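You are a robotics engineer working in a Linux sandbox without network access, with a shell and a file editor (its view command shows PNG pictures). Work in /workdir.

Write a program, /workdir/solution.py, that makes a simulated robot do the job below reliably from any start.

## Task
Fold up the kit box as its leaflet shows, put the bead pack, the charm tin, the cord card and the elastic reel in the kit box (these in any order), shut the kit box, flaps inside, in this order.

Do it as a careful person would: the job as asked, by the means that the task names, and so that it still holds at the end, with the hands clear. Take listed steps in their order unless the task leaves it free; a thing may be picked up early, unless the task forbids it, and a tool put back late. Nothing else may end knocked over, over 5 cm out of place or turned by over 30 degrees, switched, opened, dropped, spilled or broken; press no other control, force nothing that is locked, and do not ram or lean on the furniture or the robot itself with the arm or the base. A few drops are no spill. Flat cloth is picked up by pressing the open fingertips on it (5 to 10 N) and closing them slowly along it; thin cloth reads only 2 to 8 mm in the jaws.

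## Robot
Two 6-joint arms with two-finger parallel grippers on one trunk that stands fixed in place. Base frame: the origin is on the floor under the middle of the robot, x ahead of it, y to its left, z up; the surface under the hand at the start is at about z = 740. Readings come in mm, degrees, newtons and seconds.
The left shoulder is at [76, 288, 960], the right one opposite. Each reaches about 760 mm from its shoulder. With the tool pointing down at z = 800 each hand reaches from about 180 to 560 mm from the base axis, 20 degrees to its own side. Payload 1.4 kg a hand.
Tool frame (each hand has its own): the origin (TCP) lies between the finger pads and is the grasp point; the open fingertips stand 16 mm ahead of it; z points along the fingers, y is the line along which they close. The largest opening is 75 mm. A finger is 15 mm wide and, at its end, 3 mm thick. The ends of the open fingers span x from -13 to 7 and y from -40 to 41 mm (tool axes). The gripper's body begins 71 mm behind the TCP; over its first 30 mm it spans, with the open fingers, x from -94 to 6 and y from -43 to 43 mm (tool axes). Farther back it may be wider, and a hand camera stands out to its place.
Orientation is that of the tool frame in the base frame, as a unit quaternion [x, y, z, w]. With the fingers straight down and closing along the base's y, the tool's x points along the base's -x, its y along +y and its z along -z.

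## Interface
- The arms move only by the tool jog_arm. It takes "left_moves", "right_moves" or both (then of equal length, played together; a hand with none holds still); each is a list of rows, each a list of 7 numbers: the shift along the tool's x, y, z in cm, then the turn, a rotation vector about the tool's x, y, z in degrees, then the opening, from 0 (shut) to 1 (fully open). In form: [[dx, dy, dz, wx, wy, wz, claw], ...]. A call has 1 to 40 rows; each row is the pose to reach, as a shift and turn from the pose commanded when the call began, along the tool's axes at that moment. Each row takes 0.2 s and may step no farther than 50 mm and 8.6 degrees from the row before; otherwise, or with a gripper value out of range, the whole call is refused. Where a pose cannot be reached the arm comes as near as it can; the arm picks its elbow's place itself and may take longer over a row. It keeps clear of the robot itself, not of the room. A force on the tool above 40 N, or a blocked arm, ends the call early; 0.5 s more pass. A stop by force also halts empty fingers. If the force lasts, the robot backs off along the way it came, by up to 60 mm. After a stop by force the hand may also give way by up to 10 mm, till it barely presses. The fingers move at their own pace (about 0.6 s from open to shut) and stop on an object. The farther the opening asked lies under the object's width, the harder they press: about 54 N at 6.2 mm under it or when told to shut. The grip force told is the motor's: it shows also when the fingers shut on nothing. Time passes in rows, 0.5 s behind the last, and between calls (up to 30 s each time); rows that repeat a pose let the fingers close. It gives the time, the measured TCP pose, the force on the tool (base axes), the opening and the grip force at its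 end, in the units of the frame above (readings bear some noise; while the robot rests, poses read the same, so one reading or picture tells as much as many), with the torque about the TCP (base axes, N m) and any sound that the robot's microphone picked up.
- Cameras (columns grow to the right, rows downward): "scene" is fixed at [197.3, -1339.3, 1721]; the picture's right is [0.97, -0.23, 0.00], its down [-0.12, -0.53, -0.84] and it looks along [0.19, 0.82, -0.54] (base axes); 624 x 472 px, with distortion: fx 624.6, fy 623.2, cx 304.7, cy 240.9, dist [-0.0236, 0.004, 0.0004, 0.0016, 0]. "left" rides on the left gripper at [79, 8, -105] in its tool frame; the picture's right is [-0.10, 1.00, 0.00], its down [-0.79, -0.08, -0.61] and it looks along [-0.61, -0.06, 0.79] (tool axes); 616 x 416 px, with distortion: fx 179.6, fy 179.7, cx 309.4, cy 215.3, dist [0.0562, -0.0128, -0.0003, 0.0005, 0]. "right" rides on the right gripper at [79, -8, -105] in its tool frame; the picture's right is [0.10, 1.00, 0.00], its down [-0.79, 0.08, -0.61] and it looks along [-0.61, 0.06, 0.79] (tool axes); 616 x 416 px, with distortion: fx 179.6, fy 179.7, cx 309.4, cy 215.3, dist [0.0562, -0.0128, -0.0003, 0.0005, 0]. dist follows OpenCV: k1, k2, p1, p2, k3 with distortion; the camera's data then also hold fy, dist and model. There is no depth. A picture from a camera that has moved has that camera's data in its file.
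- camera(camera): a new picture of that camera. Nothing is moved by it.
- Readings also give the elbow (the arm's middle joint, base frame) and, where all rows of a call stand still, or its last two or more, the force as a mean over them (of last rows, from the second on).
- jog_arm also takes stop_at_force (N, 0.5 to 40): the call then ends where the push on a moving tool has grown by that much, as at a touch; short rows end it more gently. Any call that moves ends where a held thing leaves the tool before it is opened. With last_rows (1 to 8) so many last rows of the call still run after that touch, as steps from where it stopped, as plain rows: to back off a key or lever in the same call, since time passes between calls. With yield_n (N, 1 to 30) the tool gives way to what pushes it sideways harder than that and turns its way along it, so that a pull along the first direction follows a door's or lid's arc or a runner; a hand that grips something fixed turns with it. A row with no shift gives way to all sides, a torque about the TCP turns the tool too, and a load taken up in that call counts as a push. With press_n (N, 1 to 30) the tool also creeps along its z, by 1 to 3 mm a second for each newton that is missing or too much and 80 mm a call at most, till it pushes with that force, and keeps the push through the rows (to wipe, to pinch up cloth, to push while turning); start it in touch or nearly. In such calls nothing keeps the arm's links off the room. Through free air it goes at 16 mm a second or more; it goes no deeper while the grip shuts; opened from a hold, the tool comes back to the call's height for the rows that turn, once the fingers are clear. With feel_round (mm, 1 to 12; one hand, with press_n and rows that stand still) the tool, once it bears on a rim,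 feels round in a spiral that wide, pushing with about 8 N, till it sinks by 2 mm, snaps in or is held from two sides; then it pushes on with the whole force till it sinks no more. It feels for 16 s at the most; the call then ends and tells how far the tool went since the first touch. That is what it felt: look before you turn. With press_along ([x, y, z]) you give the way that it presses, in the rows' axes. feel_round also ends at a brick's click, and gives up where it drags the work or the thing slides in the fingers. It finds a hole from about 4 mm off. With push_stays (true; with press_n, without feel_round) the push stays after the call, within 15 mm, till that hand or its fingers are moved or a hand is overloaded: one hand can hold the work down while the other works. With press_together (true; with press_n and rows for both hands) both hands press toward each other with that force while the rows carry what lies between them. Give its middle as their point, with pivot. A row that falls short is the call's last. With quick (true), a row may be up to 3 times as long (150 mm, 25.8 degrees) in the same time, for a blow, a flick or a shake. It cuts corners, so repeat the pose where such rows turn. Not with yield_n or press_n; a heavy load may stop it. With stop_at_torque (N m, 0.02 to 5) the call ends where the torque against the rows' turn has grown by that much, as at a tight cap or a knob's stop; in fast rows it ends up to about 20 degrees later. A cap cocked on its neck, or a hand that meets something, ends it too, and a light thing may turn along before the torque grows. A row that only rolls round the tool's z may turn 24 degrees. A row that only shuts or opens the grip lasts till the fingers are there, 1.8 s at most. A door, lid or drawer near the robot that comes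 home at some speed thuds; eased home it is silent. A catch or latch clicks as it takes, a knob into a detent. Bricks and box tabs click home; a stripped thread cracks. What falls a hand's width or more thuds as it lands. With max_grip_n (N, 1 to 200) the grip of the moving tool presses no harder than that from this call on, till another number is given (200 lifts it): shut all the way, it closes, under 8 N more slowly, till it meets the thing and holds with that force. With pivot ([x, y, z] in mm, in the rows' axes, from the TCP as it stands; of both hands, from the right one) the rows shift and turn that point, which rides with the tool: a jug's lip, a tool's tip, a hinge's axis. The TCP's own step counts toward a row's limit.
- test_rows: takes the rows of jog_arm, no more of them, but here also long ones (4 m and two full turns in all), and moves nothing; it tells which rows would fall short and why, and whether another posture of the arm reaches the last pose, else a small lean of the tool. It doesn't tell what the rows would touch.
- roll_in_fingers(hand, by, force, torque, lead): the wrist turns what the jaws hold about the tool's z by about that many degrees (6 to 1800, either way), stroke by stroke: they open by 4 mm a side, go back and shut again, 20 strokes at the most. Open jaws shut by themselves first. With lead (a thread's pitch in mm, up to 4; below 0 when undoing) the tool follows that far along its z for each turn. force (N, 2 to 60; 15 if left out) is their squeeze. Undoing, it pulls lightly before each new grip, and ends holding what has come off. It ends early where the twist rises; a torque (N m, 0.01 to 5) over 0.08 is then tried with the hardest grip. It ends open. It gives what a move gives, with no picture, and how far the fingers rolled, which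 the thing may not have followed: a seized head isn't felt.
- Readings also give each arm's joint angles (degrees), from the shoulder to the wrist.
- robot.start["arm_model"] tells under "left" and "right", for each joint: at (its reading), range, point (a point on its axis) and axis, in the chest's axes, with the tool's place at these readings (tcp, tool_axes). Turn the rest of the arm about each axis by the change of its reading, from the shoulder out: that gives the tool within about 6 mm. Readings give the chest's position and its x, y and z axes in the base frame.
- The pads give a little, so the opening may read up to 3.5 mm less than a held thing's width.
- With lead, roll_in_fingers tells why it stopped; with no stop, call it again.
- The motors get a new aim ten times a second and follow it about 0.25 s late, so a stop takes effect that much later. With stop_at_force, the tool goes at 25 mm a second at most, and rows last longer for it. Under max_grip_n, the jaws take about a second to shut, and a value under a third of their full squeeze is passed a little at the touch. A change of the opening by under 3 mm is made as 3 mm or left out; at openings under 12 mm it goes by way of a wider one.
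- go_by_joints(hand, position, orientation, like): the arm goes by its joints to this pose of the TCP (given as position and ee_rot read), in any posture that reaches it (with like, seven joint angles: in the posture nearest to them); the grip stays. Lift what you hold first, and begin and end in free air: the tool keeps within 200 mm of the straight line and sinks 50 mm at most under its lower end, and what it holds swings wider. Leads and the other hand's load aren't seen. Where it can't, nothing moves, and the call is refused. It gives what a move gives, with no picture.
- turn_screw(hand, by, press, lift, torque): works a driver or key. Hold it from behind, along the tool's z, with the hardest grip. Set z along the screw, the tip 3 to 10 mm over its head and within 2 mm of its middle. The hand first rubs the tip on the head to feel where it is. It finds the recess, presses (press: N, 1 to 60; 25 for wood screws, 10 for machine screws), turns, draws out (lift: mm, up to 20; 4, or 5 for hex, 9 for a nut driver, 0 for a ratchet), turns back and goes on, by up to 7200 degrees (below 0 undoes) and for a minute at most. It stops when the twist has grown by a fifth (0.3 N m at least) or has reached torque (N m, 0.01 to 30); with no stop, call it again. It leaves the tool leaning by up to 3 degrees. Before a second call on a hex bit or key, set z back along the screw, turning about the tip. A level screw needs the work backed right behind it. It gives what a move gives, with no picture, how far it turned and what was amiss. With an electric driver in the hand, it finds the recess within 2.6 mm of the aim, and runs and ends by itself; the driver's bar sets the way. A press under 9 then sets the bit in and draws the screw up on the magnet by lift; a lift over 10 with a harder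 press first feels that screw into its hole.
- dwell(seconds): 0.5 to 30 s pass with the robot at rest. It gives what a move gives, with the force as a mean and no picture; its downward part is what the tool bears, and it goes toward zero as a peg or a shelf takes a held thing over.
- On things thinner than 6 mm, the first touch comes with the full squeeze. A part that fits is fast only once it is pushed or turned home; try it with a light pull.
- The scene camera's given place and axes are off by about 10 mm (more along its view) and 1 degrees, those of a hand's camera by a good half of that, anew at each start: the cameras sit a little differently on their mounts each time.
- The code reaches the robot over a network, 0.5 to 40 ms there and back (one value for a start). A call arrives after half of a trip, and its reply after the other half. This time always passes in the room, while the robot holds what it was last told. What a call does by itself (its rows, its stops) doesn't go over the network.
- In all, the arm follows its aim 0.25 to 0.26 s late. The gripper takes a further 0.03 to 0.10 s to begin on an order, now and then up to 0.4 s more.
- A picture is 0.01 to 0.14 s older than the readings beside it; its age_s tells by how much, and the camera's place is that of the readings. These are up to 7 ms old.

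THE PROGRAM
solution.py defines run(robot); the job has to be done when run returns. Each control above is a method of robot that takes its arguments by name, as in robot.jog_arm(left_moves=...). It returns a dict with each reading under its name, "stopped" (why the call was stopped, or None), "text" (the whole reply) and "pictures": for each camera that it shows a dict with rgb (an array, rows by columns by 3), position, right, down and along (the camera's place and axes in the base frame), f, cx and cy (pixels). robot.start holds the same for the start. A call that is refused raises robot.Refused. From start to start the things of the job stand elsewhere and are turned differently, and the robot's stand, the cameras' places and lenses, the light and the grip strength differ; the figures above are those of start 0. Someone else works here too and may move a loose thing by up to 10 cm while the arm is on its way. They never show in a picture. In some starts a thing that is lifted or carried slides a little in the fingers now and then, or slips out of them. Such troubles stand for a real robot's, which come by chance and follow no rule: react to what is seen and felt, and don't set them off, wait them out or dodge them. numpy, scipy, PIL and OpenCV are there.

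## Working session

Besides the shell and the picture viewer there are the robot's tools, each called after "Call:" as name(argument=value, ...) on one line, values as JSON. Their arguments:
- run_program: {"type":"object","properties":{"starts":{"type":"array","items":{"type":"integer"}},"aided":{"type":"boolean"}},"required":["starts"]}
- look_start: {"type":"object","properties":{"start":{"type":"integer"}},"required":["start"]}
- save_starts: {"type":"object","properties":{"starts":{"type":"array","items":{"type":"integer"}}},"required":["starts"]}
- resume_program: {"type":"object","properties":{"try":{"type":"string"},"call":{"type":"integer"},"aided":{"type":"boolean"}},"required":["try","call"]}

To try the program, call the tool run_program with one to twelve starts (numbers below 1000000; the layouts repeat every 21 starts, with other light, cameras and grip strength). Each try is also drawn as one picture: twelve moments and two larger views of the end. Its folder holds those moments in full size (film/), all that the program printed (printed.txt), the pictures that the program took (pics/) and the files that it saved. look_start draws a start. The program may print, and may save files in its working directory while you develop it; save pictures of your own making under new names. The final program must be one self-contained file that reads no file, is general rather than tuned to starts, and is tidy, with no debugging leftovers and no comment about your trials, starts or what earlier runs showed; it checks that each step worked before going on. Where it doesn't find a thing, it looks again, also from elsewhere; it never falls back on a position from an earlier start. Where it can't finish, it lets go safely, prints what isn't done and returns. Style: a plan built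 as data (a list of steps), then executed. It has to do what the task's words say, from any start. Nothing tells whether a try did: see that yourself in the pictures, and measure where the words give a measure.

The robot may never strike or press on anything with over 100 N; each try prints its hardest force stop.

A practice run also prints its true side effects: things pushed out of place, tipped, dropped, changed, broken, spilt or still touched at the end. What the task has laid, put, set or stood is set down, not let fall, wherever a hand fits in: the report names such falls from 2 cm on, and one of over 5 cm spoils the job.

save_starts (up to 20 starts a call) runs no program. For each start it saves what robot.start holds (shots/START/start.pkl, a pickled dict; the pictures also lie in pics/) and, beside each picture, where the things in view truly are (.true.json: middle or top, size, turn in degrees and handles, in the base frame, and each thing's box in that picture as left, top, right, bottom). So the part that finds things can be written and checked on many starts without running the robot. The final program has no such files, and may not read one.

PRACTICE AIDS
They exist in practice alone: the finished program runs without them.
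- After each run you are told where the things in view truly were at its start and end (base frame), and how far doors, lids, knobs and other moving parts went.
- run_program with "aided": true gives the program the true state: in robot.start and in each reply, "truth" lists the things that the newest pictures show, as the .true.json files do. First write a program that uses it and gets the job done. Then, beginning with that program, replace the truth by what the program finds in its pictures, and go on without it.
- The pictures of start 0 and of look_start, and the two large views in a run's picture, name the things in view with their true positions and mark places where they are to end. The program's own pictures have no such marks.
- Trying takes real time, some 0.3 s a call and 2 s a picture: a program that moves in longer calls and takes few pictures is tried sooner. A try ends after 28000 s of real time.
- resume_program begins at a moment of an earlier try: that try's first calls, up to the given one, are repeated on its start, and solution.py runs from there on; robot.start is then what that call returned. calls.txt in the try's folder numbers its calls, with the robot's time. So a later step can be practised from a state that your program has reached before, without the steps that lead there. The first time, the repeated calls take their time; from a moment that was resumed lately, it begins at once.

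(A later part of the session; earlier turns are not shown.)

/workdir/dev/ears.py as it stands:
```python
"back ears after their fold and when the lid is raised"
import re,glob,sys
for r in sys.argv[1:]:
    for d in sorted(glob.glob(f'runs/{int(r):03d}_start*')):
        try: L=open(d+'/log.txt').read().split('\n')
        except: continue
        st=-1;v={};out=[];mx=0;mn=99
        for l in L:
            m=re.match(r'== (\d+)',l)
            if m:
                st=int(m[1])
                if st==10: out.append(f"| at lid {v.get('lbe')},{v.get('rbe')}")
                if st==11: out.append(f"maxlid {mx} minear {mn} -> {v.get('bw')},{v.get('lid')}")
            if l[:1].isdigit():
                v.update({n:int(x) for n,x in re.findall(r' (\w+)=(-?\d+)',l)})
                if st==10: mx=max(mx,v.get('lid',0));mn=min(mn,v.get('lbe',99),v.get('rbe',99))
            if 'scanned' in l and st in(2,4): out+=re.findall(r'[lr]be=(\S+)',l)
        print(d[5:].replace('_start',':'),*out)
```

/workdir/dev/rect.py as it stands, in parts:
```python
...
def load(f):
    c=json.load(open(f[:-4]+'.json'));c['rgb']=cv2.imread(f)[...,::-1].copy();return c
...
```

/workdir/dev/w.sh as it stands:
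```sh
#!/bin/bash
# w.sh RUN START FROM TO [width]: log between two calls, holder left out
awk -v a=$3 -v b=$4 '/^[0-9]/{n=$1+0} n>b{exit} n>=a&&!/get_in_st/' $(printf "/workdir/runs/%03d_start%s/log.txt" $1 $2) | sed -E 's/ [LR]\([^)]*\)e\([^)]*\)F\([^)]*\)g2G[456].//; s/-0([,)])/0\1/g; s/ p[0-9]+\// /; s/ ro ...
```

```bash
cd /workdir && sed -n 296,306p src/i_steps.py && cat src/h_job.py
```

```text
            job.pinch(holder)
            if curl < 35:
                self.get_under(arms, worker, holder)
            arms.go({holder.hand: grip}, {holder.hand: -12 * Z})
            keep_up()
            if wall + curl < 240:
                self.roll(job, worker, 12 if curl < 35 else self.take_up(job, worker, wall, curl), keep_up)
            else:
                arms.go({worker.hand: [self.upright(worker, -54, z) for z in (80, 30)]}, gap={worker.hand: 42}, mm=15)
            self.draw_in(arms, worker)
            if not self.locked(arms):
# ---------------------------------------------------------------- what the steps share

SURVEY = [      # for each hand: where its tip is, and its attitude
    {"left": ((380, 230, 900), (90, 10, 0, 1)), "right": ((360, -170, 900), (-90, 10, 0, -1))},
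    {"left": ((470, 190, 850), (90, 35, 15, 1)), "right": ((440, -40, 860), (-90, 35, 15, -1))},
    {"left": ((400, 200, 860), (170, 15, 10, -1)), "right": ((430, -120, 850), (-170, 15, 10, 1))},
    {"left": ((430, 170, 860), (50, 10, 20, 1)), "right": ((400, -130, 880), (-50, 25, 15, -1))},
]


class Job:
    """The robot, what it knows of the scene, and the skills that several steps use."""

    def __init__(self, robot):
        self.tracker = Tracker(robot.start)
        self.arms = Arms(robot, self.tracker)
        self.table = self.planner = None

    # -- looking

    def survey(self):
        """Look round from several poses: find the box, the arms' errors, the mat and the goods."""
        arms, tracker = self.arms, self.tracker
        pictures = [arms.picture(hand) for hand in HANDS]
        for views in SURVEY:
            pictures += self.view(views)
        for picture in pictures:
            tracker.use_fingertips(picture)
        tracker.expect_place((450, 100, 0))
        if not self.search(pictures, 192, 180):
            raise Failed("the blank is not to be seen")
        self.table = Table(tracker, pictures)
        self.planner = Planner(tracker, self.table)
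        for name in GOODS:
            self.spot(name, pictures)

    def view(self, views):
        """Pictures from poses in the base frame; fingers that are empty open."""
        self.arms.rise(*HANDS, height=self.headroom())
        lift = shift(z=max(0.0, self.headroom() - 110))
        self.arms.travel({hand: inverse(self.arms.frame) @ lift @ reach(point, attitude(*way))
                          for hand, (point, way) in views.items()},
                         gap={hand: OPENING for hand in views if not self.arms.laden(hand)})
        return [self.arms.picture(hand) for hand in views]

    def take_in(self, pictures, place, mm, unknown=(), roughly=False):
        """Fit the box, believed near a place, to pictures; unless most of them fit, nothing is kept."""
        tracker, fits = self.tracker, []
        before = tracker.x.copy(), tracker.P.copy()
        tracker.expect_place(place, mm, mm / 2)
        for picture in pictures:
            tracker.move_on(picture)
            begin = next(tracker.candidates([picture], 48, 16)) if roughly else None
            fits.append(tracker.update(picture, unknown, begin))
        if np.mean(fits) < (0.7 if len(fits) > 2 else 0.5):
            tracker.x, tracker.P = before
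            return False
        self.arms.frame = on_table(tracker.place)
        return True

    def search(self, pictures, mm, degrees, unknown=()):
        places = self.tracker.candidates(pictures[:2], mm, degrees)
        return any(self.take_in(pictures, place, 30, unknown, roughly=True) for place in places)

    def look(self, *hands, mm=4.0, unknown=(), settles=lambda pictures: True):
        """Find the box from where the hands are.  If that does not settle it, look from elsewhere and come back."""
        arms, found = self.arms, False
        poses = {hand: arms.frame @ arms.aim(hand) for hand in HANDS}
        gaps = {hand: arm.gap for hand, arm in arms.arm.items()}
        for views in [None, *SURVEY]:
            pictures = self.view(views) if views else [arms.picture(hand) for hand in hands]
            spread = (128, 48) if views else (32, 16)
            if self.take_in(pictures, self.tracker.place, mm, unknown) or self.search(pictures, *spread, unknown):
                found = True
                if settles(pictures):
                    break
        if not found:
            raise Failed("the box is not to be seen")
        if views:
            poses = {hand: inverse(arms.frame) @ T for hand, T in poses.items()}
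            arms.travel({hand: self.clear_above(T) for hand, T in poses.items()}, gap=gaps)

    def look_again(self, *hands):
        """Make sure that the box has stayed under the hands."""
        place = self.tracker.place
        self.look(*hands)
        if norm((self.tracker.place - place) * (1, 1, 3)) > 30:
            raise Failed("the box is not where it was")

    def measure(self, ranges, mm=4.0):
        """Look how some creases stand, given the angles to try for each, till one choice clearly fits best."""
        trials = grid(*ranges.values())
        scores = np.zeros(len(trials))

        def settles(pictures):
            scores[:] += sum(self.tracker.agreement(picture, ranges, trials) for picture in pictures)
            best = trials[scores.argmax()]
            self.tracker.expect_angles(dict(zip(ranges, best)), 3.0)
            return (scores[abs(trials - best).max(1) > 11] < scores.max() - 1.5).all()

        self.look(*HANDS, mm=mm, unknown=ranges, settles=settles)
        return self.tracker.angles

    def review(self, ranges):
        """Raise the hands and see how things stand."""
        self.arms.rise(*HANDS, height=self.headroom())
        return self.measure(ranges) if ranges else self.look(*HANDS)

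    def spot(self, name, pictures, near=None, higher=0.0, within=60.0):
        """Look for a good in pictures, near a place or all over the mat, and note where it is."""
        table = self.table
        low, high = (table.low, table.high) if near is None else (near[:2] - within, near[:2] + within)
        foot = BOARD.height if near is None else table.foot(near)
        place = find_good(self.tracker, pictures, GOODS[name], low, high, foot + higher)
        if place is not None:
            table.goods[name] = place
        return place is not None

    # -- moving

    def headroom(self):
        return max(card_points(self.tracker.angles)[:, 2].max() + 55, 95.0)

    def clear_above(self, T):
        """A pose, raised till it clears the box."""
        return shift(z=max(self.headroom() - tip_of(T)[2], 0.0)) @ T

    def approach(self, goals, gap=None):
        """Bring hands over poses, with shut fingers unless told, and look at the box from there."""
        self.arms.rise(*HANDS, height=self.headroom())
        self.arms.travel({hand: self.clear_above(goals[hand]) if hand in goals else None for hand in HANDS},
                         gap={**dict.fromkeys(goals, 0.0), **(gap or {})})
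        self.look_again(*goals)

    def hold(self, holder, force):
        """Press the card onto the table."""
        self.arms.go({holder.hand: holder.stroke(10.0)})
        self.arms.go({holder.hand: holder.stroke()}, {holder.hand: -1.5 * Z}, mm=5)
        for share in (0.6, 1.0):
            self.arms.go({holder.hand: holder.stroke()}, {holder.hand: -share * force * Z}, hold=1)

    def grip(self, hand, T, name):
        """Shut the fingers on a panel."""
        self.arms.go({hand: T}, gap={hand: 0.0}, hold=4, max_grip_n=200)
        if not 0.6 < self.arms.gap(hand) < 6:
            raise Failed(f"the {name} is not between the fingers")

    def braced(self, hand, path, push, **options):
        """Take a hand through poses with a push, while the other one, which holds the box, bears half of it."""
        arms, other = self.arms, OTHER[hand]
        counter = np.r_[-0.5 * push[:2], arms.push(other)[2]]
        arms.go({hand: path, other: arms.aim(other)}, push={hand: push, other: counter}, **options)

    def follow(self, hand, stroke, contact, force, begin, end, gap=None, between=None, step=13.0):
        """Push along a stroke, the harder the more the hand lags; gives how far it got.

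        For each stage of the stroke, `contact` tells the point that is pushed and which way, and `force` how hard.
        """
        arms, at, stalls, extra, aside = self.arms, begin, 0, 0.0, 0.0
        for _ in range(30):
            aim = min(at + step, end)
            point, way = contact(aim)
            way = unit(way + contact(at)[1])
            across = unit(np.cross(way, np.cross(contact(at + 30)[1], contact(at - 30)[1])))
            self.braced(hand, stroke(aim), (force(aim) + extra) * way + aside * across,
                        gap=gap and {hand: gap(aim)}, mm=6, gradually=True)
            if between:
                between()
            got = apply(arms.pose(hand) @ inverse(stroke(aim)), point)
            stages = np.arange(at - 20, aim + 25)
            reached = stages[np.argmin([norm(contact(stage)[0] - got) for stage in stages])]
            stalls = stalls + 1 if reached < at + step / 4 and extra >= 6 else 0
            soft = arms.compliance(hand)
            extra = np.clip(extra + 1.1 * (point - got) @ way / (way @ soft @ way) + 0.2, -2, 6)
            aside = np.clip(aside + 0.45 * (contact(reached)[0] - got) @ across / (across @ soft @ across), -3, 3)
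            at = reached
            if at > end - 4 or stalls > 1:
                break
        return at

    def steer(self, goals, times=1, most=(14, 14, 14), ahead=None):
        """Move to poses against whatever resists, by adding to the pushes what is missing and what lies ahead."""
        arms = self.arms
        pushes = {hand: arms.push(hand) + (ahead or {}).get(hand, 0.0) for hand in goals}
        for _ in range(times):
            for hand in goals:
                lag = tip_of(arms.aim(hand)) - arms.tip(hand)
                missing = lag * (0.3, 0.9, 0.9) / np.diag(arms.compliance(hand))
                pushes[hand] = np.clip(pushes[hand] + missing, np.negative(most), most)
            arms.go(goals, push=pushes, mm=5, hold=1)

    def ease(self, *hands):
        """Take the load off hands where they are."""
        self.arms.go({hand: self.arms.pose(hand) for hand in hands})

    def let_go(self):
        """Open the fingers that may hold something, and raise both hands clear."""
        arms = self.arms
        wider = {hand: np.interp(arms.gap(hand), [0.5, 1, 6, 10], [0, 16, 22, 40]) + arms.gap(hand) for hand in HANDS}
        arms.go({hand: arms.pose(hand) for hand in HANDS}, gap=wider, hold=3, max_grip_n=200)
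        arms.rise(*HANDS, height=self.headroom())
        arms.get_in_step()

    # -- sliding the box to where a step can be done

    def pinch(self, grip):
        """Take a side between the fingers, which sets it upright."""
        arms, hand, side = self.arms, grip.hand, f"{grip.stroke.args[0]} side"
        out = np.clip(25 * cos(self.tracker.angles[side]), 0, 15)
        arms.go({hand: [shift(z=35) @ grip.stroke(out), grip.stroke(out)]}, mm=20)
        self.grip(hand, grip.stroke(), side)
        self.tracker.expect_angles({side: 88})

    def carry(self, grip, path):
        arms, hand = self.arms, grip.hand
        self.approach({hand: grip.stroke()}, gap={hand: 48})
        self.pinch(grip)
        arms.go({hand: list(inverse(arms.frame) @ on_table(path[1:]) @ shift(z=2) @ grip.stroke())}, mm=18, degrees=5)
        arms.frame = on_table(path[-1])
        arms.go({hand: grip.stroke()})
        arms.go({hand: grip.stroke()}, gap={hand: 24}, hold=2)

    def drag(self, team, path, force=7.0):
        arms = self.arms
        self.approach({part.hand: part.stroke() for part in team})
        arms.go({part.hand: part.stroke(10.0) for part in team})
        arms.go({part.hand: part.stroke() for part in team}, push=dict.fromkeys(HANDS, -force * Z), mm=5)
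        frames = inverse(arms.frame) @ on_table(path)
        for k in range(0, len(path) - 1, 2):
            paths = {part.hand: list(frames[k:k + 3] @ part.stroke()) for part in team}
            ways = {hand: tip_of(poses[-1]) - tip_of(poses[0]) for hand, poses in paths.items()}
            pushes = {hand: force * (0.55 * way / max(norm(way), 12) - Z) for hand, way in ways.items()}
            arms.go({hand: poses[1:] for hand, poses in paths.items()}, push=pushes, mm=10, degrees=4)
        arms.go({hand: arms.pose(hand) for hand in HANDS}, push=dict.fromkeys(HANDS, -2 * Z))

    def make_ready(self, steps):
        """Choose the team for the first of these steps, after sliding the box to a better place if need be."""
        planner, tracker = self.planner, self.tracker
        for _ in range(7):
            team, margin = planner.choose(steps[0].teams(self))
            if margin >= ENOUGH:
                return team
            standing = tracker.angles["left side"] > 55
            grips = side_grips() if standing else flat_grips()
            path = planner.route(grips, (step.teams(self) for step in steps))
            if len(path) < 2:
                break
            grip, path = planner.leg(grips, path)
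            if standing:
                self.carry(*grip, path)
            else:
                self.drag(grip, path)
            tracker.expect_place(path[-1])
            self.arms.rise(*HANDS, height=self.headroom())
            self.look(*(part.hand for part in grip), mm=15)
        team, margin = planner.choose(steps[0].teams(self))
        if margin < -2:
            raise Failed("there is no place at which the hands can do it")
        return team
```

```bash
cd /workdir && cat src/e_scene.py src/g_strokes.py && cat dev/wrap.py dev/b.py dev/t_plan.py
```

```text
# ---------------------------------------------------------------- the table and the goods

LEAFLET_HEIGHT = 320.0


@dataclass
class Thing:
    """A flat block, or a disc if it is as long as it is wide."""
    length: float
    width: float
    height: float
    coloured: float         # the length of the part that has its colour
    colour: object = None   # tells its pixels by their tint
    slot: tuple = None      # its place in the box
    lowest: float = 3.0     # the colour shows from this height up; shiny sides mirror what is round them

    @property
    def round(self):
        return self.length == self.width

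    def distance(self, points, place, length):
        """How far points lie outside its outline."""
        local = (points[..., :2] - place[:2]) @ turn(Z, place[2])[:2, :2]
        if self.round:
            return norm(local) - self.width / 2
        beyond = abs(local) - (length / 2, self.width / 2)
        return norm(np.maximum(beyond, 0)) + np.minimum(beyond.max(-1), 0)

    def match(self, votes, points, yaws):
        """The place at which its outline best parts high votes within from low ones without, and how well."""
        cell = points[1, 0, 0] - points[0, 0, 0]
        count = int((np.hypot(self.length, self.width) / 2 + 10) / cell)
        across, scores = cell * np.arange(-count, count + 1), []
        for yaw in yaws:
            beyond = self.distance(grid(across, across), (0, 0, yaw), self.coloured).reshape(len(across), -1)
            inside = np.clip(0.5 - beyond / cell, 0, 1)
            around = (1 - inside) * (beyond < 9)
            stencil = (inside / inside.sum() - around / around.sum()) / 2
            scores.append(cv2.filter2D(votes, -1, stencil, borderType=cv2.BORDER_CONSTANT))
        score = np.max(scores)
        k, i, j = np.median(np.argwhere(np.array(scores) >= score - 0.004), 0).round().astype(int)
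        return np.array([*points[i, j, :2], yaws[k]]), score


BOARD = Thing(290, 100, 6, 290)
GOODS = {
    "bead pack": Thing(58, 30, 17, 56, lambda r, b: (r > 0.08) & (b > 0.03) & (abs(b - r + 0.01) < 0.1), (-42, -25)),
    "cord card": Thing(62, 32, 17, 46, lambda r, b: (r > 0.24) & (b < -0.07) & (r + b > 0.1), (42, -25)),
    "charm tin": Thing(43, 43, 17, 43, lambda r, b: (r < b + 0.02) & (abs(r + b + 0.02) < 0.15), (-42, 25), 17),
    "elastic reel": Thing(46, 46, 16, 46, lambda r, b: (b > 0.28) & (b > r + 0.1), (42, 25)),
}


def patch(low, high, cell, height=0.0):
    """A grid of points at a height over the table."""
    xs, ys = (np.arange(a, b, cell) for a, b in zip(low, high))
    return grid(xs, ys, [TABLE + height]).reshape(len(xs), len(ys), 3)


def from_above(tracker, pictures, masks, points, heights=(0.0,)):
    """Votes from -1 to 1 on whether masks show over points at all these heights; 0 where nothing is seen."""
    total, count = 0.0, 1e-9
    for picture, mask in zip(pictures, masks):
        camera, layer = tracker.camera(picture), np.where(tracker.own_gripper(picture), np.nan, 2.0 * mask - 1)
        values = np.min([picture.sample(layer, picture.project(camera, points + z * Z), np.nan, 1) for z in heights], 0)
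        weights = np.isfinite(values) * (200 / norm(points - camera[:3, 3])) ** 3
        total, count = total + weights * np.nan_to_num(values), count + weights
    return total / count * (count > 0.02)


def find_good(tracker, pictures, good, low, high, foot):
    """The place (x, y, yaw) of a good that stands at a height within a rectangle, or None."""
    masks, yaws = [], np.arange(0, 180, 15.0)
    for picture in pictures:
        coloured = opened(good.colour(picture.red, picture.blue) & ~tracker.own_gripper(picture), 3)
        gleaming = (picture.blue > 0.06) & (picture.rgb[..., 1] > 140) & grown(opened(coloured, 7), 41)
        masks.append(~opened(~(coloured | gleaming), 15))
    for cell in (2.0, 1.0):
        points = patch(low, high, cell, foot)
        votes = from_above(tracker, pictures, masks, points, (good.lowest, good.height))
        place, score = good.match(votes, points, [0.0] if good.round else yaws)
        low, high, yaws = place[:2] - 50, place[:2] + 50, place[2] + np.arange(-14, 15, 2.0)
    return place if score > 0.42 else None


class Table:
    """The mat, and how far points stay from what lies on it and stands round it."""

    def __init__(self, tracker, pictures):
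        points = patch((100, -600), (1000, 800), 4.0)
        local = apply(inverse(tracker.box()), points)
        blank = grown(np.any([panel.covers(local) for panel in PANELS.values()], 0), 7)
        votes = from_above(tracker, pictures, [p.mat for p in pictures], points)
        mat = opened(votes > 0, 3)
        parts = ndimage.label(mat | blank)[0]
        mat &= parts == parts[blank].max()
        xs, ys = points[mat.sum(1) > 20, 0, 0], points[0, mat.sum(0) > 12, 1]
        self.low, self.high = np.array([xs[0], ys[0]]), np.array([xs[-1], ys[-1]])
        inside = ((points[..., :2] > self.low) & (points[..., :2] < self.high)).all(-1)
        self.board = BOARD.match(np.where(inside & ~blank, -votes, -1.0), points, np.arange(0, 180, 3.0))[0]
        self.goods = {}

    def foot(self, place):
        """How high over the table a good stands at a place."""
        return BOARD.height * (BOARD.distance(place, self.board, BOARD.length) < 0)

    def from_edge(self, points):
        """How far points lie within the table's near and right edges."""
        return (points[..., :2] - self.low).min(-1) + 15

    def room(self, points, but=None):
        """The distance of points from the leaflet and the tools behind the mat, and from the goods.

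        The board counts too, unless a good is left out in order to take it.
        """
        solids = [((self.high + (-30, 70) - points[..., :2]).min(-1), LEAFLET_HEIGHT)]
        solids += [(GOODS[name].distance(points, place, GOODS[name].length), self.foot(place) + GOODS[name].height)
                   for name, place in self.goods.items() if name != but]
        if not but:
            solids.append((BOARD.distance(points, self.board, BOARD.length), BOARD.height))
        aside = np.array([solid[0] for solid in solids])
        above = np.array([points[..., 2] - TABLE - solid[1] for solid in solids])
        return np.where((aside > 0) & (above > 0), np.hypot(aside, above), np.maximum(aside, above)).min(0)


# ---------------------------------------------------------------- the hands' poses, in the box frame

OUTWARD = {"left": 180.0, "right": 0.0}     # the bearing of each hand's own side of the box


def pressing(point, toward, lean, pitch, side, height=0.0):
    """Shut fingers over a point of the flat card."""
    return reach([*point, HALF_CARD + height], attitude(toward, lean, pitch, side))


def holders(hand, points, toward):
    ways = (toward, toward + 40, toward - 40)
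    return parts(hand, pressing, [()], points, ways, (32, 18), (10, 32), (1, -1), push=-8.5 * Z)


def radial(name, angle):
    return cos(angle) * PANELS[name].outward + sin(angle) * Z


def astride(name, along, pitch, side, inside, roll, gap):
    """Jaws across a crease: one finger stands on the card that far inside it, and the hand rolls about that finger."""
    panel = PANELS[name]
    foot = panel.hinge + along * panel.axis - inside * panel.outward + HALF_CARD * Z
    return reach(foot, attitude(bearing(*panel.outward[:2]), -roll, pitch, side), -side * gap / 2)


def at_back_ear(hand, roll, pitch, angle, radius=39.0):
    """Shut fingers behind a back ear.

    At first they are low and lean away from its top edge: pushed high up, the side would lean in and jam the ear.
    """
    s, height = SIGN[hand], np.interp(angle, [25, 90], [13, 30])
    camera = 270 - s * np.interp(angle, [0, 150], [roll, 0])
    lean = np.interp(angle, [50, 140], [27 - 0.14 * roll + 0.6 * pitch, 15])
    point = np.array([s * (96.5 + 0.1 * height - radius * sin(angle)), 61 + radius * cos(angle), height])
    R = turn(Y, s * lean) @ facing(camera, pitch)
    return reach(point + APEX[0] * R[:, 0], R)


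def on_front_ear(hand, begin, pitch, angle):
    """Fingers astride a front ear, with the camera toward its crease from the angle `begin` on."""
    s = SIGN[hand]
    point = (s * (100 - 36 * sin(angle)), -61 - 36 * cos(angle), 27)
    return reach(point, facing(90 - s * max(angle, begin), pitch))


def on_side(hand, camera, along, pitch, out=0.0):
    """Fingers astride a side that stands."""
    return reach((SIGN[hand] * (96.5 + out), along, 19), facing(camera, pitch))


def front_contact(along, stage):
    """Where and which way to push the inner wall: up to stage 90 the front rises, then it rolls in."""
    wall, top = min(stage, 90), np.interp(stage, [90, 115, 195, 270], [90, 104, 180, 171])
    ahead = partial(radial, "front wall")
    way, radius = ahead(stage + 90), np.interp(stage, [10, 70, 100], [24, 30, 33])
    point = (along, -64, HALF_CARD) + 43 * ahead(wall) + 7 * ahead(min(stage, top)) + radius * ahead(stage)
    return point - np.interp(wall, [10, 55], [15, 3]) * way, way


def front_force(stage):
    return np.interp(stage, [100, 120, 190, 215], [2.5, 5, 5, 8])


def front_lean(stage):
    return np.interp(stage, [50, 90, 135, 180, 225], [50, 35, 30, 15, 0])


def front_gap(stage):
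    """The opening that keeps the outer finger behind the front wall while the inner one rolls."""
    return np.interp(stage, [40, 85, 150, 180, 210, 250], [0, 44, 50, 43, 39, 22]) * (stage > 52)


def at_front(side, along, pitch, stage):
    R = turn(Y, side * pitch * np.clip((stage - 50) / 80, 0, 1)) @ attitude(270, front_lean(stage), 0, side)
    return reach(front_contact(along, stage)[0] + 2.5 * R[:, 0], R, -side * (front_gap(stage) / 2 + HALF_CARD))


def round_front(side, along, pitch, stage, wall=90.0, spare=0.0):
    """Jaws round a curled front, and their opening: one fingertip is behind the wall, one on the inner wall."""
    def outer(angle):
        return (along, -64, HALF_CARD) + 28 * radial("front wall", angle) - 2 * radial("front wall", angle + 90)

    span = front_contact(along, stage)[0] - outer(90)
    gap = min(norm(span) + spare, OPENING)
    R = turn(Y, side * pitch) @ attitude(270, np.clip(bearing(*span[1:]), 0, 48), 0, side)
    return reach(outer(wall), R, side * gap / 2), gap


def on_flap(along, pitch, side, slope, flap=52.0, out=0.0):
    """Fingers astride the flap while the lid is lifted to a slope, which bends mostly the back wall's crease."""
    lid, flap = np.interp(slope, [0, 22, 100], [0, 10, 15]), flap - np.interp(slope, [50, 85], [0, 12])
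    place = fold({"back wall": slope - lid, "lid": lid, "flap": flap})["flap"]
    return reach(apply(place, (along, 241 + out, HALF_CARD)), attitude(90, 90 - slope - flap, pitch, side))


def on_lid(pitch, side, wall, lid, radius, lean, off=0.0):
    """Shut fingers on the lid's outer face, or off it, while the back wall and the lid stand at these angles."""
    point = apply(fold({"back wall": wall, "lid": lid})["lid"], (0, 107 + radius, -off))
    return reach(point, attitude(90, lean, pitch, side))


def before_box(pitch, side, y, z, lean):
    """Shut fingers that lean away from the box's front."""
    return reach((0, y, z), attitude(270, lean, pitch, side))


def grasp(camera, pitch, point=(0, 0), foot=0.0):
    """Fingers round a good that stands at a point."""
    offset = (9 * sin(pitch - 21) - 5) * np.array([cos(camera), sin(camera)])
    return reach([*(point - offset), foot + 3.5], facing(camera, pitch))


def side_grips():
    """Ways to slide the box by its left side without touching the ears."""
    ears = card_points({"left side": 90, "left front ear": 90, "left back ear": 90}, ["left side"])
    grips = parts("left", on_side, [()], ["left"], (270, 90), (10, -15), (10, -15, 30), gap=48)
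    return [(part,) for part in clear_of(ears, grips, 11)]


def flat_grips():
    """Ways to slide the flat blank under two fingertips, pressed on its ears or wings."""
    spots = [np.array([s * x, y]) for s in (-1, 1) for x, y in ((118, -86), (118, 86), (108, 178))]
    teams = []
    for toward in range(0, 360, 45):
        lefts, rights = ([parts(hand, pressing, [()], [spot], [way], [12], [24], [side])[0] for spot in spots]
                         for hand, way, side in (("left", toward, 1), ("right", toward + 180, -1)))
        teams += [(lefts[i], rights[j]) for i, j in itertools.permutations(range(len(spots)), 2)
                  if (spots[i] - spots[j]) @ (cos(toward), sin(toward)) > 130]
    return teams




# ================================================================ development wrapper
import pickle, sys, time, traceback
np.set_printoptions(precision=0, suppress=True, linewidth=200)
LOG = open("log.txt", "w", buffering=1)
LEADS = []
SHORT = {"left side": "LS", "right side": "RS", "left front ear": "lfe", "right front ear": "rfe", "left back ear": "lbe",
         "right back ear": "rbe", "front wall": "fw", "wall top": "wt", "inner wall": "iw", "back wall": "bw", "lid": "lid",
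         "lid flap": "flap", "flap": "flap", "left lid wing": "lw", "right lid wing": "rw", "left wing": "lw", "right wing": "rw"}


def log(*a):
    print(*a, file=LOG)


def vec(v):
    return ",".join(f"{x:.0f}" for x in np.asarray(v, float) + 0.0).replace("-0,", "0,")


class Spy:
    def __init__(s, robot):
        s.robot, s.start, s.Refused, s.n, s.job = robot, robot.start, robot.Refused, 0, None
        s.things, s.ang, s.shown, s.ref, s.clock = {}, {}, {}, None, 0
        s.see(robot.start)

    def see(s, r):
        for t in r.get("truth", []):
            s.things[t["name"]] = t
            if "now" in t and t["name"][8:] in SHORT:
                s.ang[SHORT[t["name"][8:]]] = t["now"]

    def truebox(s):
        t = s.things.get("kit box")
        return t and pose(turn(Z, t["yaw"]), t["centre"])

    def __getattr__(s, name):
        def call(**k):
            r = getattr(s.robot, name)(**k)
            s.n += 1
            s.see(r)
            s.clock = r.get("clock", s.clock)
            if name != "camera":
                s.note(name, k, r)
                if "leant" in r["text"] and s.n > getattr(s.__class__, "leant", 0) + 15:
                    s.__class__.leant = s.n
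                    for c in ("scene", "left", "right"):
                        s.robot.camera(camera=c); s.n += 1
                    log(f"   pics@{s.n}", vec(r["left_joint angles"]), vec(r["right_joint angles"]))
            return r
        return call

    def note(s, name, k, r):
        a = s.job.arms
        st = [f for f in traceback.extract_stack() if f.name not in ("call", "note", "send", "run", "go", "braced", "attempt", "spied", "<lambda>")]
        who = "/".join(f.name[:9] + (str(f.lineno) if f.name == "perform" else "") for f in st[-2:])
        old, a.reply = a.reply, r
        txt = ""
        for h in HANDS:
            if h + "_moves" in k or norm(a.arm[h].push) > 0:
                e = a.tip(h) - tip_of(a.aim(h))
                txt += f" {h[0].upper()}({vec(a.tip(h))})e({vec(e)})" + (f"F({vec(a.push(h))})" if norm(a.arm[h].push) > 0.1 else "") + (f"g{a.gap(h):.0f}" if a.gap(h) > 1 else "") + (f"G{r[h + '_grasp_force']:.0f}" if a.gap(h) > 1 and r[h + "_grasp_force"] > 1 else "")
                if norm(np.array(r[h + "_wrist_force"])) > 32: txt += f"W{norm(np.array(r[h + '_wrist_force'])):.0f}"
        for h in HANDS:
            if h + "_moves" in k:
                st = r["stopped"] if r["stopped"] and f"({h} hand)" in r["stopped"] and "left the" not in r["stopped"] else None
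                rows = k[h + "_moves"]
                row = rows[min(int(st.split("row ")[1].split()[0]), len(rows)) - 1] if st and "row " in st else rows[-1]
                C = a.arm[h].sent @ pose(turn(unit(row[3:6]), norm(np.array(row[3:6]))), 10 * np.array(row[:3]))
                for rep in ([old, r] if st else [r]):
                    Mz = read_tool(rep, h); dq = joints_for(h, C) - joints_for(h, Mz); D = inverse(Mz) @ C
                    rec = [h, bool(st), len(rows), dq, norm(D[:3, 3]), norm(rotation_vector(D[:3, :3])), rep[h + "_wrist_force"], joints_for(h, Mz), s.n, st]
                    if st or norm(D[:3, 3]) > 40: LEADS.append(rec)
                    if st: txt += f" lead[{len(rows)}]({vec(dq)};{rec[4]:.0f};{rec[5]:.0f})"
        d = hands_apart(a.pose("left"), a.pose("right"))
        a.reply = old
        if d < 8:
            txt += f" CLOSE{d:.0f}"
        for n, v in s.ang.items():
            if abs(v - s.shown.get(n, 0)) > 1.5:
                txt += f" {n}={v:.0f}"
                s.shown[n] = v
        for n in ("beige goods board", *GOODS):
            if n in s.things:
                c = np.array(s.things[n]["centre"][:2]); was = s.shown.setdefault(n, c)
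                if norm(c - was) > 4 and (n == "beige goods board" or not any(a.laden(h) for h in HANDS)):
                    txt += f" MOVED {n[-5:]}({vec(c - was)})"; s.shown[n] = c
        B = s.truebox()
        if B is not None and s.ref is not None:
            D = inverse(a.frame) @ s.ref @ B
            dy = bearing(*D[:2, 0])
            if norm(D[:3, 3]) > 2.5 or abs(dy) > 1.5 or s.things["kit box"].get("tilt", 0) > 1:
                txt += f" box({vec(D[:3, 3])};{dy:.0f};t{s.things['kit box'].get('tilt', 0):.0f})"
        extra = [l for l in r["text"].split("\n") if l and not l.startswith(("left_", "right_", "chest", "clock", "left joints", "right joints", "stops so far"))]
        log(f"{s.n} {who.replace('spied_att/', '').replace('perform', 'p')}{txt}", *(["!!", " ".join(extra).replace("out of reach, approached as far as the arm can","OOR")[:260]] if extra else []))


def plain(job, spy, index):
    arms = {k: v for k, v in job.arms.__dict__.items() if k not in ("robot", "tracker", "arm", "reply")}
    return pickle.dumps(dict(tracker=job.tracker.__dict__, table=job.table.__dict__, arms=arms, arm={h: a.__dict__ for h, a in job.arms.arm.items()},
                             reply={k: v for k, v in job.arms.reply.items() if k not in ("pictures", "arm_model")},
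                             job={k: v for k, v in job.__dict__.items() if k not in ("tracker", "arms", "table", "planner")},
                             spy={k: v for k, v in spy.__dict__.items() if k not in ("robot", "start", "Refused", "job")}, index=index))


def restored(spy, state):
    S = pickle.loads(state)
    def make(cls, d):
        o = cls.__new__(cls); o.__dict__.update(d); return o
    job = make(Job, S["job"])
    job.tracker, job.table = make(Tracker, S["tracker"]), make(Table, S["table"])
    job.arms = make(Arms, {**S["arms"], "robot": spy, "tracker": job.tracker, "reply": S["reply"], "arm": {h: make(Arm, d) for h, d in S["arm"].items()}})
    job.planner = Planner(job.tracker, job.table)
    spy.__dict__.update(S["spy"])
    return job, S["index"]


def after(cls, name, then):
    inner = getattr(cls, name)
    def spied(self, *a, **k):
        r = inner(self, *a, **k)
        then(self, r, *a, **k)
        return r
    setattr(cls, name, spied)


real_run = run


def run(robot):
    spy, states, t0 = Spy(robot), {}, time.time()

    def snap(job, step):
        states[spy.n] = plain(job, spy, PLAN.index(step))
        pickle.dump(states, open("state.pkl", "wb"))
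        pickle.dump(LEADS, open("leads.pkl", "wb"))

    def looked(job, ok, pictures, *a, **k):
        t, B, txt = job.tracker, spy.truebox(), ""
        if ok and B is not None:
            if spy.ref is not None:
                D = inverse(job.arms.frame) @ spy.ref @ B
                txt = f"off({vec(D[:3, 3])};{bearing(*D[:2, 0]):.1f})"
            spy.ref = job.arms.frame @ inverse(B)
        log(f"   look@{spy.n} {'ok' if ok else 'BAD'} n{len(pictures)} fit{vec(t.last_fit)} place({vec(t.place)}) {txt}")

    def measured(job, angles, *scans):
        log("   measured", " ".join(f"{SHORT[n]}={v:.0f}" + (f"({spy.ang[SHORT[n]]:.0f})" if SHORT[n] in spy.ang else "") for n, v in angles.items() if abs(v) > 3 or abs(spy.ang.get(SHORT[n], 0)) > 3))

    def scanned(job, r, ranges, **k):
        log("   scanned", " ".join(f"{SHORT[n]}={r[n]:.0f}({spy.ang.get(SHORT[n], -99):.0f})" for n in ranges))

    after(Job, "measure", scanned)
    after(Tracker, "fit", lambda t, r, *a: setattr(t, "last_fit", r[1:]))
    after(Thing, "match", lambda g, r, *a: setattr(Thing, "score", r[1]))

    def ready(job, team, steps):
        log(f"   team@{spy.n}", [(p.hand[0], [a if isinstance(a, str) else np.round(a).astype(int).tolist() for a in p.stroke.args]) for p in team], f"margin {job.planner.choose([team])[1]:.0f}")
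        snap(job, steps[0])

    def spotted(job, place, name, *a, **k):
        t = spy.things.get(name)
        log(f"   spot {name}", vec(job.table.goods[name]) if place else None, f"s{Thing.score:.2f}", f"true {vec([*apply(spy.ref, t['centre'])[:2], t['yaw'] + bearing(*spy.ref[:2, 0])])}" if t and spy.ref is not None else "")

    after(Job, "take_in", looked); after(Job, "make_ready", ready); after(Job, "spot", spotted)
    after(Planner, "leg", lambda p, r, grips, path: log("   slide", vec(r[1][0]), "->", vec(r[1][-1]), "of", vec(path[-1]), [q.stroke.args for q in r[0]]))
    inner_attempt, inner_init, inner_failed = attempt, Job.__init__, Failed.__init__

    def spied_attempt(job, steps):
        log(f"== {PLAN.index(steps[0])} {steps[0].title} @{spy.n} {spy.clock:.0f}s real {time.time() - t0:.0f}s")
        snap(job, steps[0])
        if PLAN.index(steps[0]) >= STOP:
            raise KeyboardInterrupt
        return inner_attempt(job, steps)

    def init(job, robot):
        spy.job = job
        if STATE:
            other, index = restored(spy, STATE)
            job.__dict__.update(other.__dict__)
            job.survey = lambda: None
            global SKIP
            SKIP = index
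        else:
            inner_init(job, robot)

    def failed(e, *a):
        inner_failed(e, *a)
        log("   FAILED", *a)

    Job.__init__, Failed.__init__ = init, failed
    globals()["attempt"] = lambda job, steps: PLAN.index(steps[0]) < SKIP or (job.__dict__.pop("survey", 0), spied_attempt(job, steps))
    globals()["print"] = lambda *a, file=None, _p=__builtins__["print"] if isinstance(__builtins__, dict) else __builtins__.print: _p(*a, file=file) if file else _p(str(a[0])[:110])
    try:
        real_run(spy)
    except KeyboardInterrupt:
        pass
    except Exception:
        log(traceback.format_exc())
        print(traceback.format_exc()[-400:])
    pickle.dump(LEADS, open("leads.pkl", "wb"))
    log(f"== end @{spy.n} {spy.clock:.0f}s real {time.time() - t0:.0f}s", spy.ang)


SKIP = 0
"b.py [stop=N] [tries=N] [from=RUN:START:CALL] [patch=file]: build solution.py with the dev wrapper"
import sys,glob,pickle
o=dict(a.split('=') for a in sys.argv[1:])
src=''.join(open(f).read() for f in sorted(glob.glob('/workdir/src/*.py')))
if 'patch' in o: src+='\n\n'+open('/workdir/dev/'+o['patch']).read()
st=None
if 'from' in o:
    r,s,c=map(int,o['from'].split(':'));S=pickle.load(open(f'/workdir/runs/{r:03d}_start{s}/state.pkl','rb'));st=S[c]
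src+=open('/workdir/dev/wrap.py').read()+f"STOP={o.get('stop',99)}\nSTATE={st!r}\n"+(f"ATTEMPTS={o['tries']}\n" if 'tries' in o else '')
open('/workdir/solution.py','w').write(src)
import sys,pickle,time,glob,os;sys.path.insert(0,'dev')
from show import *
M=load(*sorted(os.listdir('src')));np.set_printoptions(precision=0,suppress=True,linewidth=200)
D=pickle.load(open('dev/tabs.pkl','rb'))
def mkjob(s):
    j=M.Job.__new__(M.Job);j.tracker=M.Tracker.__new__(M.Tracker);j.tracker.__dict__=pickle.loads(pickle.dumps(D[s][0]));j.table=M.Table.__new__(M.Table);j.table.__dict__=pickle.loads(pickle.dumps(D[s][1]));j.planner=M.Planner(j.tracker,j.table);return j
short=lambda st:''.join(w[0] for w in st.title.split()[1:] if w not in('the','up','in','box','and')) or 'shut'
def sim(s,verbose=False):
    j=mkjob(s);t0=time.time();out=[]
    for i,st in enumerate(M.PLAN):
        for _ in range(6):
            team,m=j.planner.choose(st.teams(j))
            if m>=M.ENOUGH: break
            grips=M.side_grips() if j.tracker.angles['left side']>55 else M.flat_grips()
            path=j.planner.route(grips,(k.teams(j) for k in M.PLAN[i:]))
            if len(path)<2: break
            g,path=j.planner.leg(grips,path);j.tracker.expect_place(path[-1]);out.append('>%d,%d,%d'%tuple(path[-1]))
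        out.append(f'{short(st)}{m:.0f}' if m>=M.ENOUGH else f'**{short(st)}{m:.0f}**')
        if verbose: print(st.title,[(p.hand[0],p.stroke.args) for p in team])
        j.tracker.expect_angles(st.result)
        if isinstance(st,M.Pack): del j.table.goods[st.name]
    print(s,' '.join(out),'%.0fs'%(time.time()-t0),flush=True)
if __name__=='__main__':
    if len(sys.argv)<2:
        j=mkjob(19)
        for st in M.PLAN: t0=time.time();T=st.teams(j);print(st.title,len(T),[len({t[k] for t in T}) for k in range(len(T[0]))] if T else '','%.1f'%(time.time()-t0))
        print(len(M.flat_grips()),[M.tip_of(M.tool_at(h,M.PARKS[0])) for h in M.HANDS])
    for s in sys.argv[1:]: sim(int(s.rstrip('v')),'v' in s)
```

```bash
cd /workdir && grep -n "==\|team@\|FAILED" runs/084_start190/log.txt | head -60; bash dev/w.sh 084 190 238 275 200; python3 dev/ears.py 082 084 | tail -40
```

```text
10:== 0 fold up the left side @14 14s real 51s
23:   team@27 [('l', ['left side', 0, 14, 1])] margin 10
65:== 1 fold up the right side @68 112s real 266s
66:   team@68 [('r', ['right side', 0, 22, -1])] margin 9
120:== 2 fold in the left back ear @121 188s real 449s
121:   team@121 [('l', ['left', 50, 0]), ('r', [[35, 0], 0, 32, 10, -1])] margin 11
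138:== 3 fold in the left front ear @138 208s real 499s
150:   team@148 [('l', ['left', 40, 10]), ('r', [[35, 0], 0, 32, 10, -1])] margin 10
168:== 4 fold in the right back ear @166 254s real 621s
169:   team@166 [('r', ['right', 50, 0]), ('l', [[-35, 0], 180, 32, 10, 1])] margin 11
190:== 5 fold in the right front ear @188 285s real 683s
202:   team@198 [('r', ['right', 40, 10]), ('l', [[-35, 0], 180, 32, 10, 1])] margin 10
218:   FAILED it stands at -8 degrees
224:   team@219 [('r', ['right', 40, 10]), ('l', [[-35, 0], 140, 32, 10, 1])] margin 9
242:== 6 raise and lock the front wall @238 372s real 882s
253:   team@247 [('r', [-1, -15, 25]), ('l', ['right', 90, 28, 42])] margin 8
299:== 7 fold up the flap @294 469s real 1159s
300:   team@294 [('l', ['flap', 0, 7, 1])] margin 9
330:== 8 fold up the left wing @323 506s real 1241s
331:   team@323 [('l', ['left wing', 0, 14, -1])] margin 8
373:== 9 fold up the right wing @364 570s real 1376s
385:   team@374 [('l', ['right wing', 0, 7, 1])] margin 9
415:== 10 raise the lid @403 641s real 1535s
427:   team@413 [('l', [-35, 36, 1]), ('r', [[35, 8], 270, 32, 6, -1])] margin 10
450:   FAILED the back wall does not stay up
457:   team@442 [('l', [-35, 36, 1]), ('r', [[35, 8], 270, 32, 6, -1])] margin 9
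477:   FAILED the back wall does not stay up
483:   team@467 [('l', [-35, 36, 1]), ('r', [[35, 8], 270, 32, 15, -1])] margin 7
503:   FAILED the back wall does not stay up
509:   team@492 [('l', [-35, 36, 1]), ('r', [[0, 0], 270, 32, 6, -1])] margin 5
529:   FAILED the back wall does not stay up
535:   team@517 [('l', [0, 36, 1]), ('r', [[35, 8], 270, 32, 6, -1])] margin 5
555:   FAILED the back wall does not stay up
556:   FAILED 5 tries did not do it
560:== end @540 848s real 2038s {'wt': 80.9, 'fw': 89.4, 'iw': 98.0, 'rfe': 89.8, 'RS': 88.5, 'lfe': 89.5, 'LS': 89.5, 'bw': 13.0, 'rbe': 84.6, 'rw': 98.7, 'lbe': 88.1, 'lid': 34.2, 'lw': 95.6, 'flap': 56.4}
082:168 88(90) 88(90) | at lid 91,90 maxlid 12 minear 90 -> 38,1
082:169 88(89) 88(90) | at lid 89,91 maxlid 12 minear 89 -> 38,2
082:170 88(88) 88(91) | at lid 88,91 maxlid 12 minear 88 -> 38,1
082:175 88(89) 88(90) | at lid 89,90 maxlid 12 minear 89 -> 38,2
082:176 88(90) 88(90) | at lid 90,85 maxlid 12 minear 85 -> 39,2
082:177 88(89) 88(89) | at lid 89,89 maxlid 12 minear 89 -> 37,2
082:178 88(90) 94(90) | at lid 90,90 maxlid 12 minear 90 -> 39,2
082:179 88(90) 88(90) | at lid 90,90 maxlid 12 minear 90 -> 38,1
082:182 94(88) 82(89) | at lid 88,89 maxlid 12 minear 88 -> 39,2
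082:183 88(89) 88(88) | at lid 89,88 maxlid 12 minear 88 -> 38,2
082:184 82(86) 88(90) | at lid 86,90 maxlid 12 minear 86 -> 38,2
082:188 88(89) 82(88) | at lid 89,88 maxlid 12 minear 88 -> 38,2
084:190 88(89) 88(91) | at lid 89,71
084:201 82(88) 88(90) | at lid 88,90 maxlid 12 minear 88 -> 37,2
084:202 88(89) 88(89) | at lid 89,89 maxlid 12 minear 89 -> 37,1
084:203 88(88) 88(89) | at lid 88,89 maxlid 12 minear 88 -> 37,2
084:204 88(90) 88(90) | at lid 90,90 maxlid 12 minear 90 -> 37,2
084:205 82(86) 94(88) | at lid 86,88 maxlid 12 minear 86 -> 38,2
084:206 82(86) 88(89) | at lid 86,89 maxlid 12 minear 86 -> 37,2
084:207 88(88) 88(90) | at lid 88,90 maxlid 12 minear 88 -> 37,2
084:208 88(90) 88(90) | at lid 90,90 maxlid 12 minear 90 -> 38,2
084:209 88(89) 88(89) | at lid 89,89 maxlid 12 minear 89 -> 37,1
084:211 88(88) 88(90) | at lid 88,91 maxlid 12 minear 88 -> 38,2
084:219 88(89) 88(89) | at lid 89,89 maxlid 12 minear 89 -> 38,2dev/w.sh: line 3: printf: 084: invalid octal number
awk: fatal: cannot open file `/workdir/runs/000_start190/log.txt' for reading: No such file or directory
```

```bash
cd /workdir && cat src/f_planner.py; ls dev/tabs.pkl; python3 -c "
import pickle;D=pickle.load(open('dev/tabs.pkl','rb'));print(sorted(D))" 2>&1 | tail -2
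```

```text
# ---------------------------------------------------------------- choosing how and where to work

ENOUGH, AMPLE = 4.0, 11.0       # margins, in degrees of a joint or mm of room
TRUNK = 185.0                   # the robot's body ends behind this x


@dataclass(eq=False)
class Part:
    """One way for a hand to do its part of a step: a function that gives its poses, and the telling ones."""
    hand: str
    stroke: object
    poses: np.ndarray
    cost: float = 0.0
    gap: float = 0.0
    push: object = None     # the force that it has to exert


def parts(hand, stroke, keys, *options, gap=0.0, push=None):
    """A part for each choice of the stroke's leading arguments; values that are listed later cost more."""
    found = []
    for choice in itertools.product(*map(enumerate, options)):
        ranks, values = zip(*choice)
        bound = partial(stroke, *values)
        found.append(Part(hand, bound, np.array([bound(*key) for key in keys]), 0.4 * sum(ranks), gap, push))
    return found


def card_points(angles, without=()):
    """Points on the card in the box frame, but for some panels."""
    owners, points = np.r_[RIM_OWNER, FACE_OWNER], np.vstack([RIM_POINT, FACE_POINT])
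    keep = ~np.isin(owners, [NAMES.index(name) for name in without])
    return carried(np.array(list(fold(angles).values())), owners[keep], points[keep])


def clear_of(points, options, room=3.0):
    """Those parts in which the hand stays off the table and off those points that stand up from it."""
    def gap_to(part, T):
        local, balls = apply(inverse(T), points[points[:, 2] > 8]), BALLS[part.hand][:-3]
        x, y, back = local[:, 0], abs(local[:, 1]), APEX[2] - local[:, 2]
        fingers = np.max([x - 7, 0.73 * (-x - 0.93 * back), y - part.gap / 2 - 3 - 0.23 * back, -back, back - 87], 0)
        body = norm(local[:, None] - balls[:, :3]) - balls[:, 3]
        return np.r_[fingers, body.ravel(), apply(T, balls[:, :3])[:, 2] - balls[:, 3]].min()

    return [part for part in options if min(gap_to(part, T) for T in part.poses) > room]


def pairs(firsts, seconds, room=12.0):
    """Those pairs of parts in which the two hands stay apart."""
    def apart(a, b):
        left, right = (a, b) if a.hand == "left" else (b, a)
        return min(hands_apart(*poses) for poses in zip(*np.broadcast_arrays(left.poses, right.poses)))

    return [(a, b) for a in firsts for b in seconds if apart(a, b) > room]


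def in_batches(function, places):
    """Rate many places a few at a time, which saves memory."""
    return np.concatenate([function(places[k:k + 500]) for k in range(0, len(places), 500)], -1)


class Planner:
    """Rates teams of parts at places of the box, and finds the way to a better place."""
    STEP = np.array([15.0, 15.0, 7.5])

    def __init__(self, tracker, table):
        self.tracker, self.table = tracker, table

    def margin(self, part, frames, but=None):
        """How far a part stays from the arm's limits and from knocking into things, at each frame."""
        T = frames[:, None] @ part.poses
        q = self.tracker.joints(part.hand, T)
        margin = joint_slack(q).min(1)
        near = margin > -5
        balls = np.vstack([BALLS[part.hand], [[*(APEX + side * part.gap / 2 * Y), 5] for side in (-1, 1)]])
        centres = balls[:, :3] @ T[near, :, :3, :3].swapaxes(-1, -2) + T[near, :, None, :3, 3]
        room = np.minimum(self.table.room(centres, but), centres[..., 0] - TRUNK) - balls[:, 3]
        support = np.where(centres[..., 2] < TABLE + 4, self.table.from_edge(centres) - 10, AMPLE)
        margin[near] = np.minimum(margin[near], np.minimum(room, support).min((1, 2)))
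        if part.push is not None:
            push = (frames[near, :3, :3] @ part.push)[:, None]
            load = strain(part.hand, q[near], push)
            lead = (1 + FLEX) * give(part.hand, q[near], push / np.maximum(load, 1)[..., None])[0]
            room = links(part.hand, q[near] + lead)[..., -2:, 0] - BULK[-2:] - TRUNK + 12
            margin[near] = np.min([margin[near], 30 * (1.25 - load.max(1)), room.min((1, 2))], 0)
        return np.minimum(margin, AMPLE) - part.cost

    def sweep(self, part, frames):
        """The arm's links at each frame and pose: where they are, and where they are told to be so as to push."""
        q = self.tracker.joints(part.hand, frames[:, None] @ part.poses)
        lead = 0 if part.push is None else give(part.hand, q, (frames[:, :3, :3] @ part.push)[:, None])[0]
        return links(part.hand, np.stack([q, q + lead], 1))

    def rate(self, teams, places):
        """The margin of each team at each place."""
        frames = on_table(np.reshape(places, (-1, 3)))
        margins = {part: self.margin(part, frames) for part in {part for team in teams for part in team}}
        sweeps = {part: self.sweep(part, frames) for part in margins if len(teams[0]) > 1}
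        rated = np.array([np.min([margins[part] for part in team], 0) for team in teams], "f4")
        for team, row in zip(teams, rated):
            row -= 0.05 * sum(part.cost for part in team)
            if sweeps:
                apart = arms_apart(*(sweeps[part][row > -3] for part in team))
                row[row > -3] = np.minimum(row[row > -3], apart.min((1, 2), initial=np.inf) / 3)
        return rated

    def best(self, teams, places):
        """The margin of the best team at each place."""
        return in_batches(lambda some: self.rate(teams, some).max(0), places)

    def choose(self, teams):
        """The best team where the box is now, and its margin."""
        margins = self.rate(teams, self.tracker.place)[:, 0]
        return teams[margins.argmax()], margins.max()

    def freedom(self, places):
        """How far the box stays from things, and its floor from tipping over the table's edge."""
        frames = on_table(places)
        outline = card_points(self.tracker.angles)[:len(RIM_POINT):5]
        world = np.vstack([outline, grid((-96, 96), (-64, 64), [0])]) @ frames[:, :3, :3].swapaxes(1, 2)
        world += frames[:, None, :3, 3]
        return np.minimum(self.table.room(world).min(1) * 0.8, self.table.from_edge(world[:, -4:]).min(1) + 15)

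    def route(self, grips, coming):
        """Places along which to slide the box, by any of these grips, to where the coming steps' teams can work."""
        here = self.tracker.place
        first, last = (np.round((np.array(end) - here) / self.STEP) for end in ((320, -90, -150), (620, 430, 75)))
        ranges = [np.arange(min(a, 0), max(b, 0) + 1) for a, b in zip(first, last)]
        cells = grid(*ranges)
        places, start = here + cells * self.STEP, np.flatnonzero(~cells.any(1))[0]
        freedom = in_batches(self.freedom, places)
        nodes = np.flatnonzero(freedom > min(freedom[start], 6) - 3)
        nodes = nodes[(self.best(grips, places[nodes]) > 1) | (nodes == start)]
        places, freedom, start = places[nodes], freedom[nodes], np.searchsorted(nodes, start)
        a, b = cKDTree(cells[nodes]).query_pairs(1.8, output_type="ndarray").T
        toll = 1 + np.square(np.maximum(24 - freedom, 0) / 4)
        lengths = norm((places[a] - places[b]) * (1, 1, 3)) * (toll[a] + toll[b]) / 2
        costs, before = sparse.csgraph.dijkstra(sparse.coo_matrix((lengths, (a, b)), (len(nodes),) * 2),
                                                False, start, True)
        goals = np.flatnonzero(np.isfinite(costs) & (freedom > min(10, freedom[np.isfinite(costs)].max() - 1)))
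        margin = self.best(next(coming), places[goals])
        keep = margin >= min(ENOUGH + 3, margin.max() - 1)
        goals, margin = goals[keep], margin[keep]
        for teams in coming:
            joint = np.minimum(margin, self.best(teams, places[goals]))
            if joint.max() < ENOUGH + 2:
                break
            goals, margin = goals[joint >= ENOUGH + 2], joint[joint >= ENOUGH + 2]
        path = [goals[np.argmax(50 * margin + 4 * np.minimum(freedom[goals], 30) - costs[goals])]]
        while path[-1] != start:
            path.append(before[path[-1]])
        path = places[path[::-1]]
        path[1:-1] = (path[:-2] + 2 * path[1:-1] + path[2:]) / 4
        return path

    def leg(self, grips, path):
        """The grip that gets farthest along a path, and that much of the path."""
        margins = np.minimum.accumulate(self.rate(grips, path), 1)
        count = max((margins > min(0.5, margins[:, 1].max() - 0.5)).sum(1).max(), 2)
        return grips[margins[:, count - 1].argmax()], path[:count]


dev/tabs.pkl
[-7, -3, -1, 0, 1, 2, 3, 4, 5, 6, 7, 8, 9, 10, 11, 12, 13, 14, 15, 16, 17, 18, 19]
```

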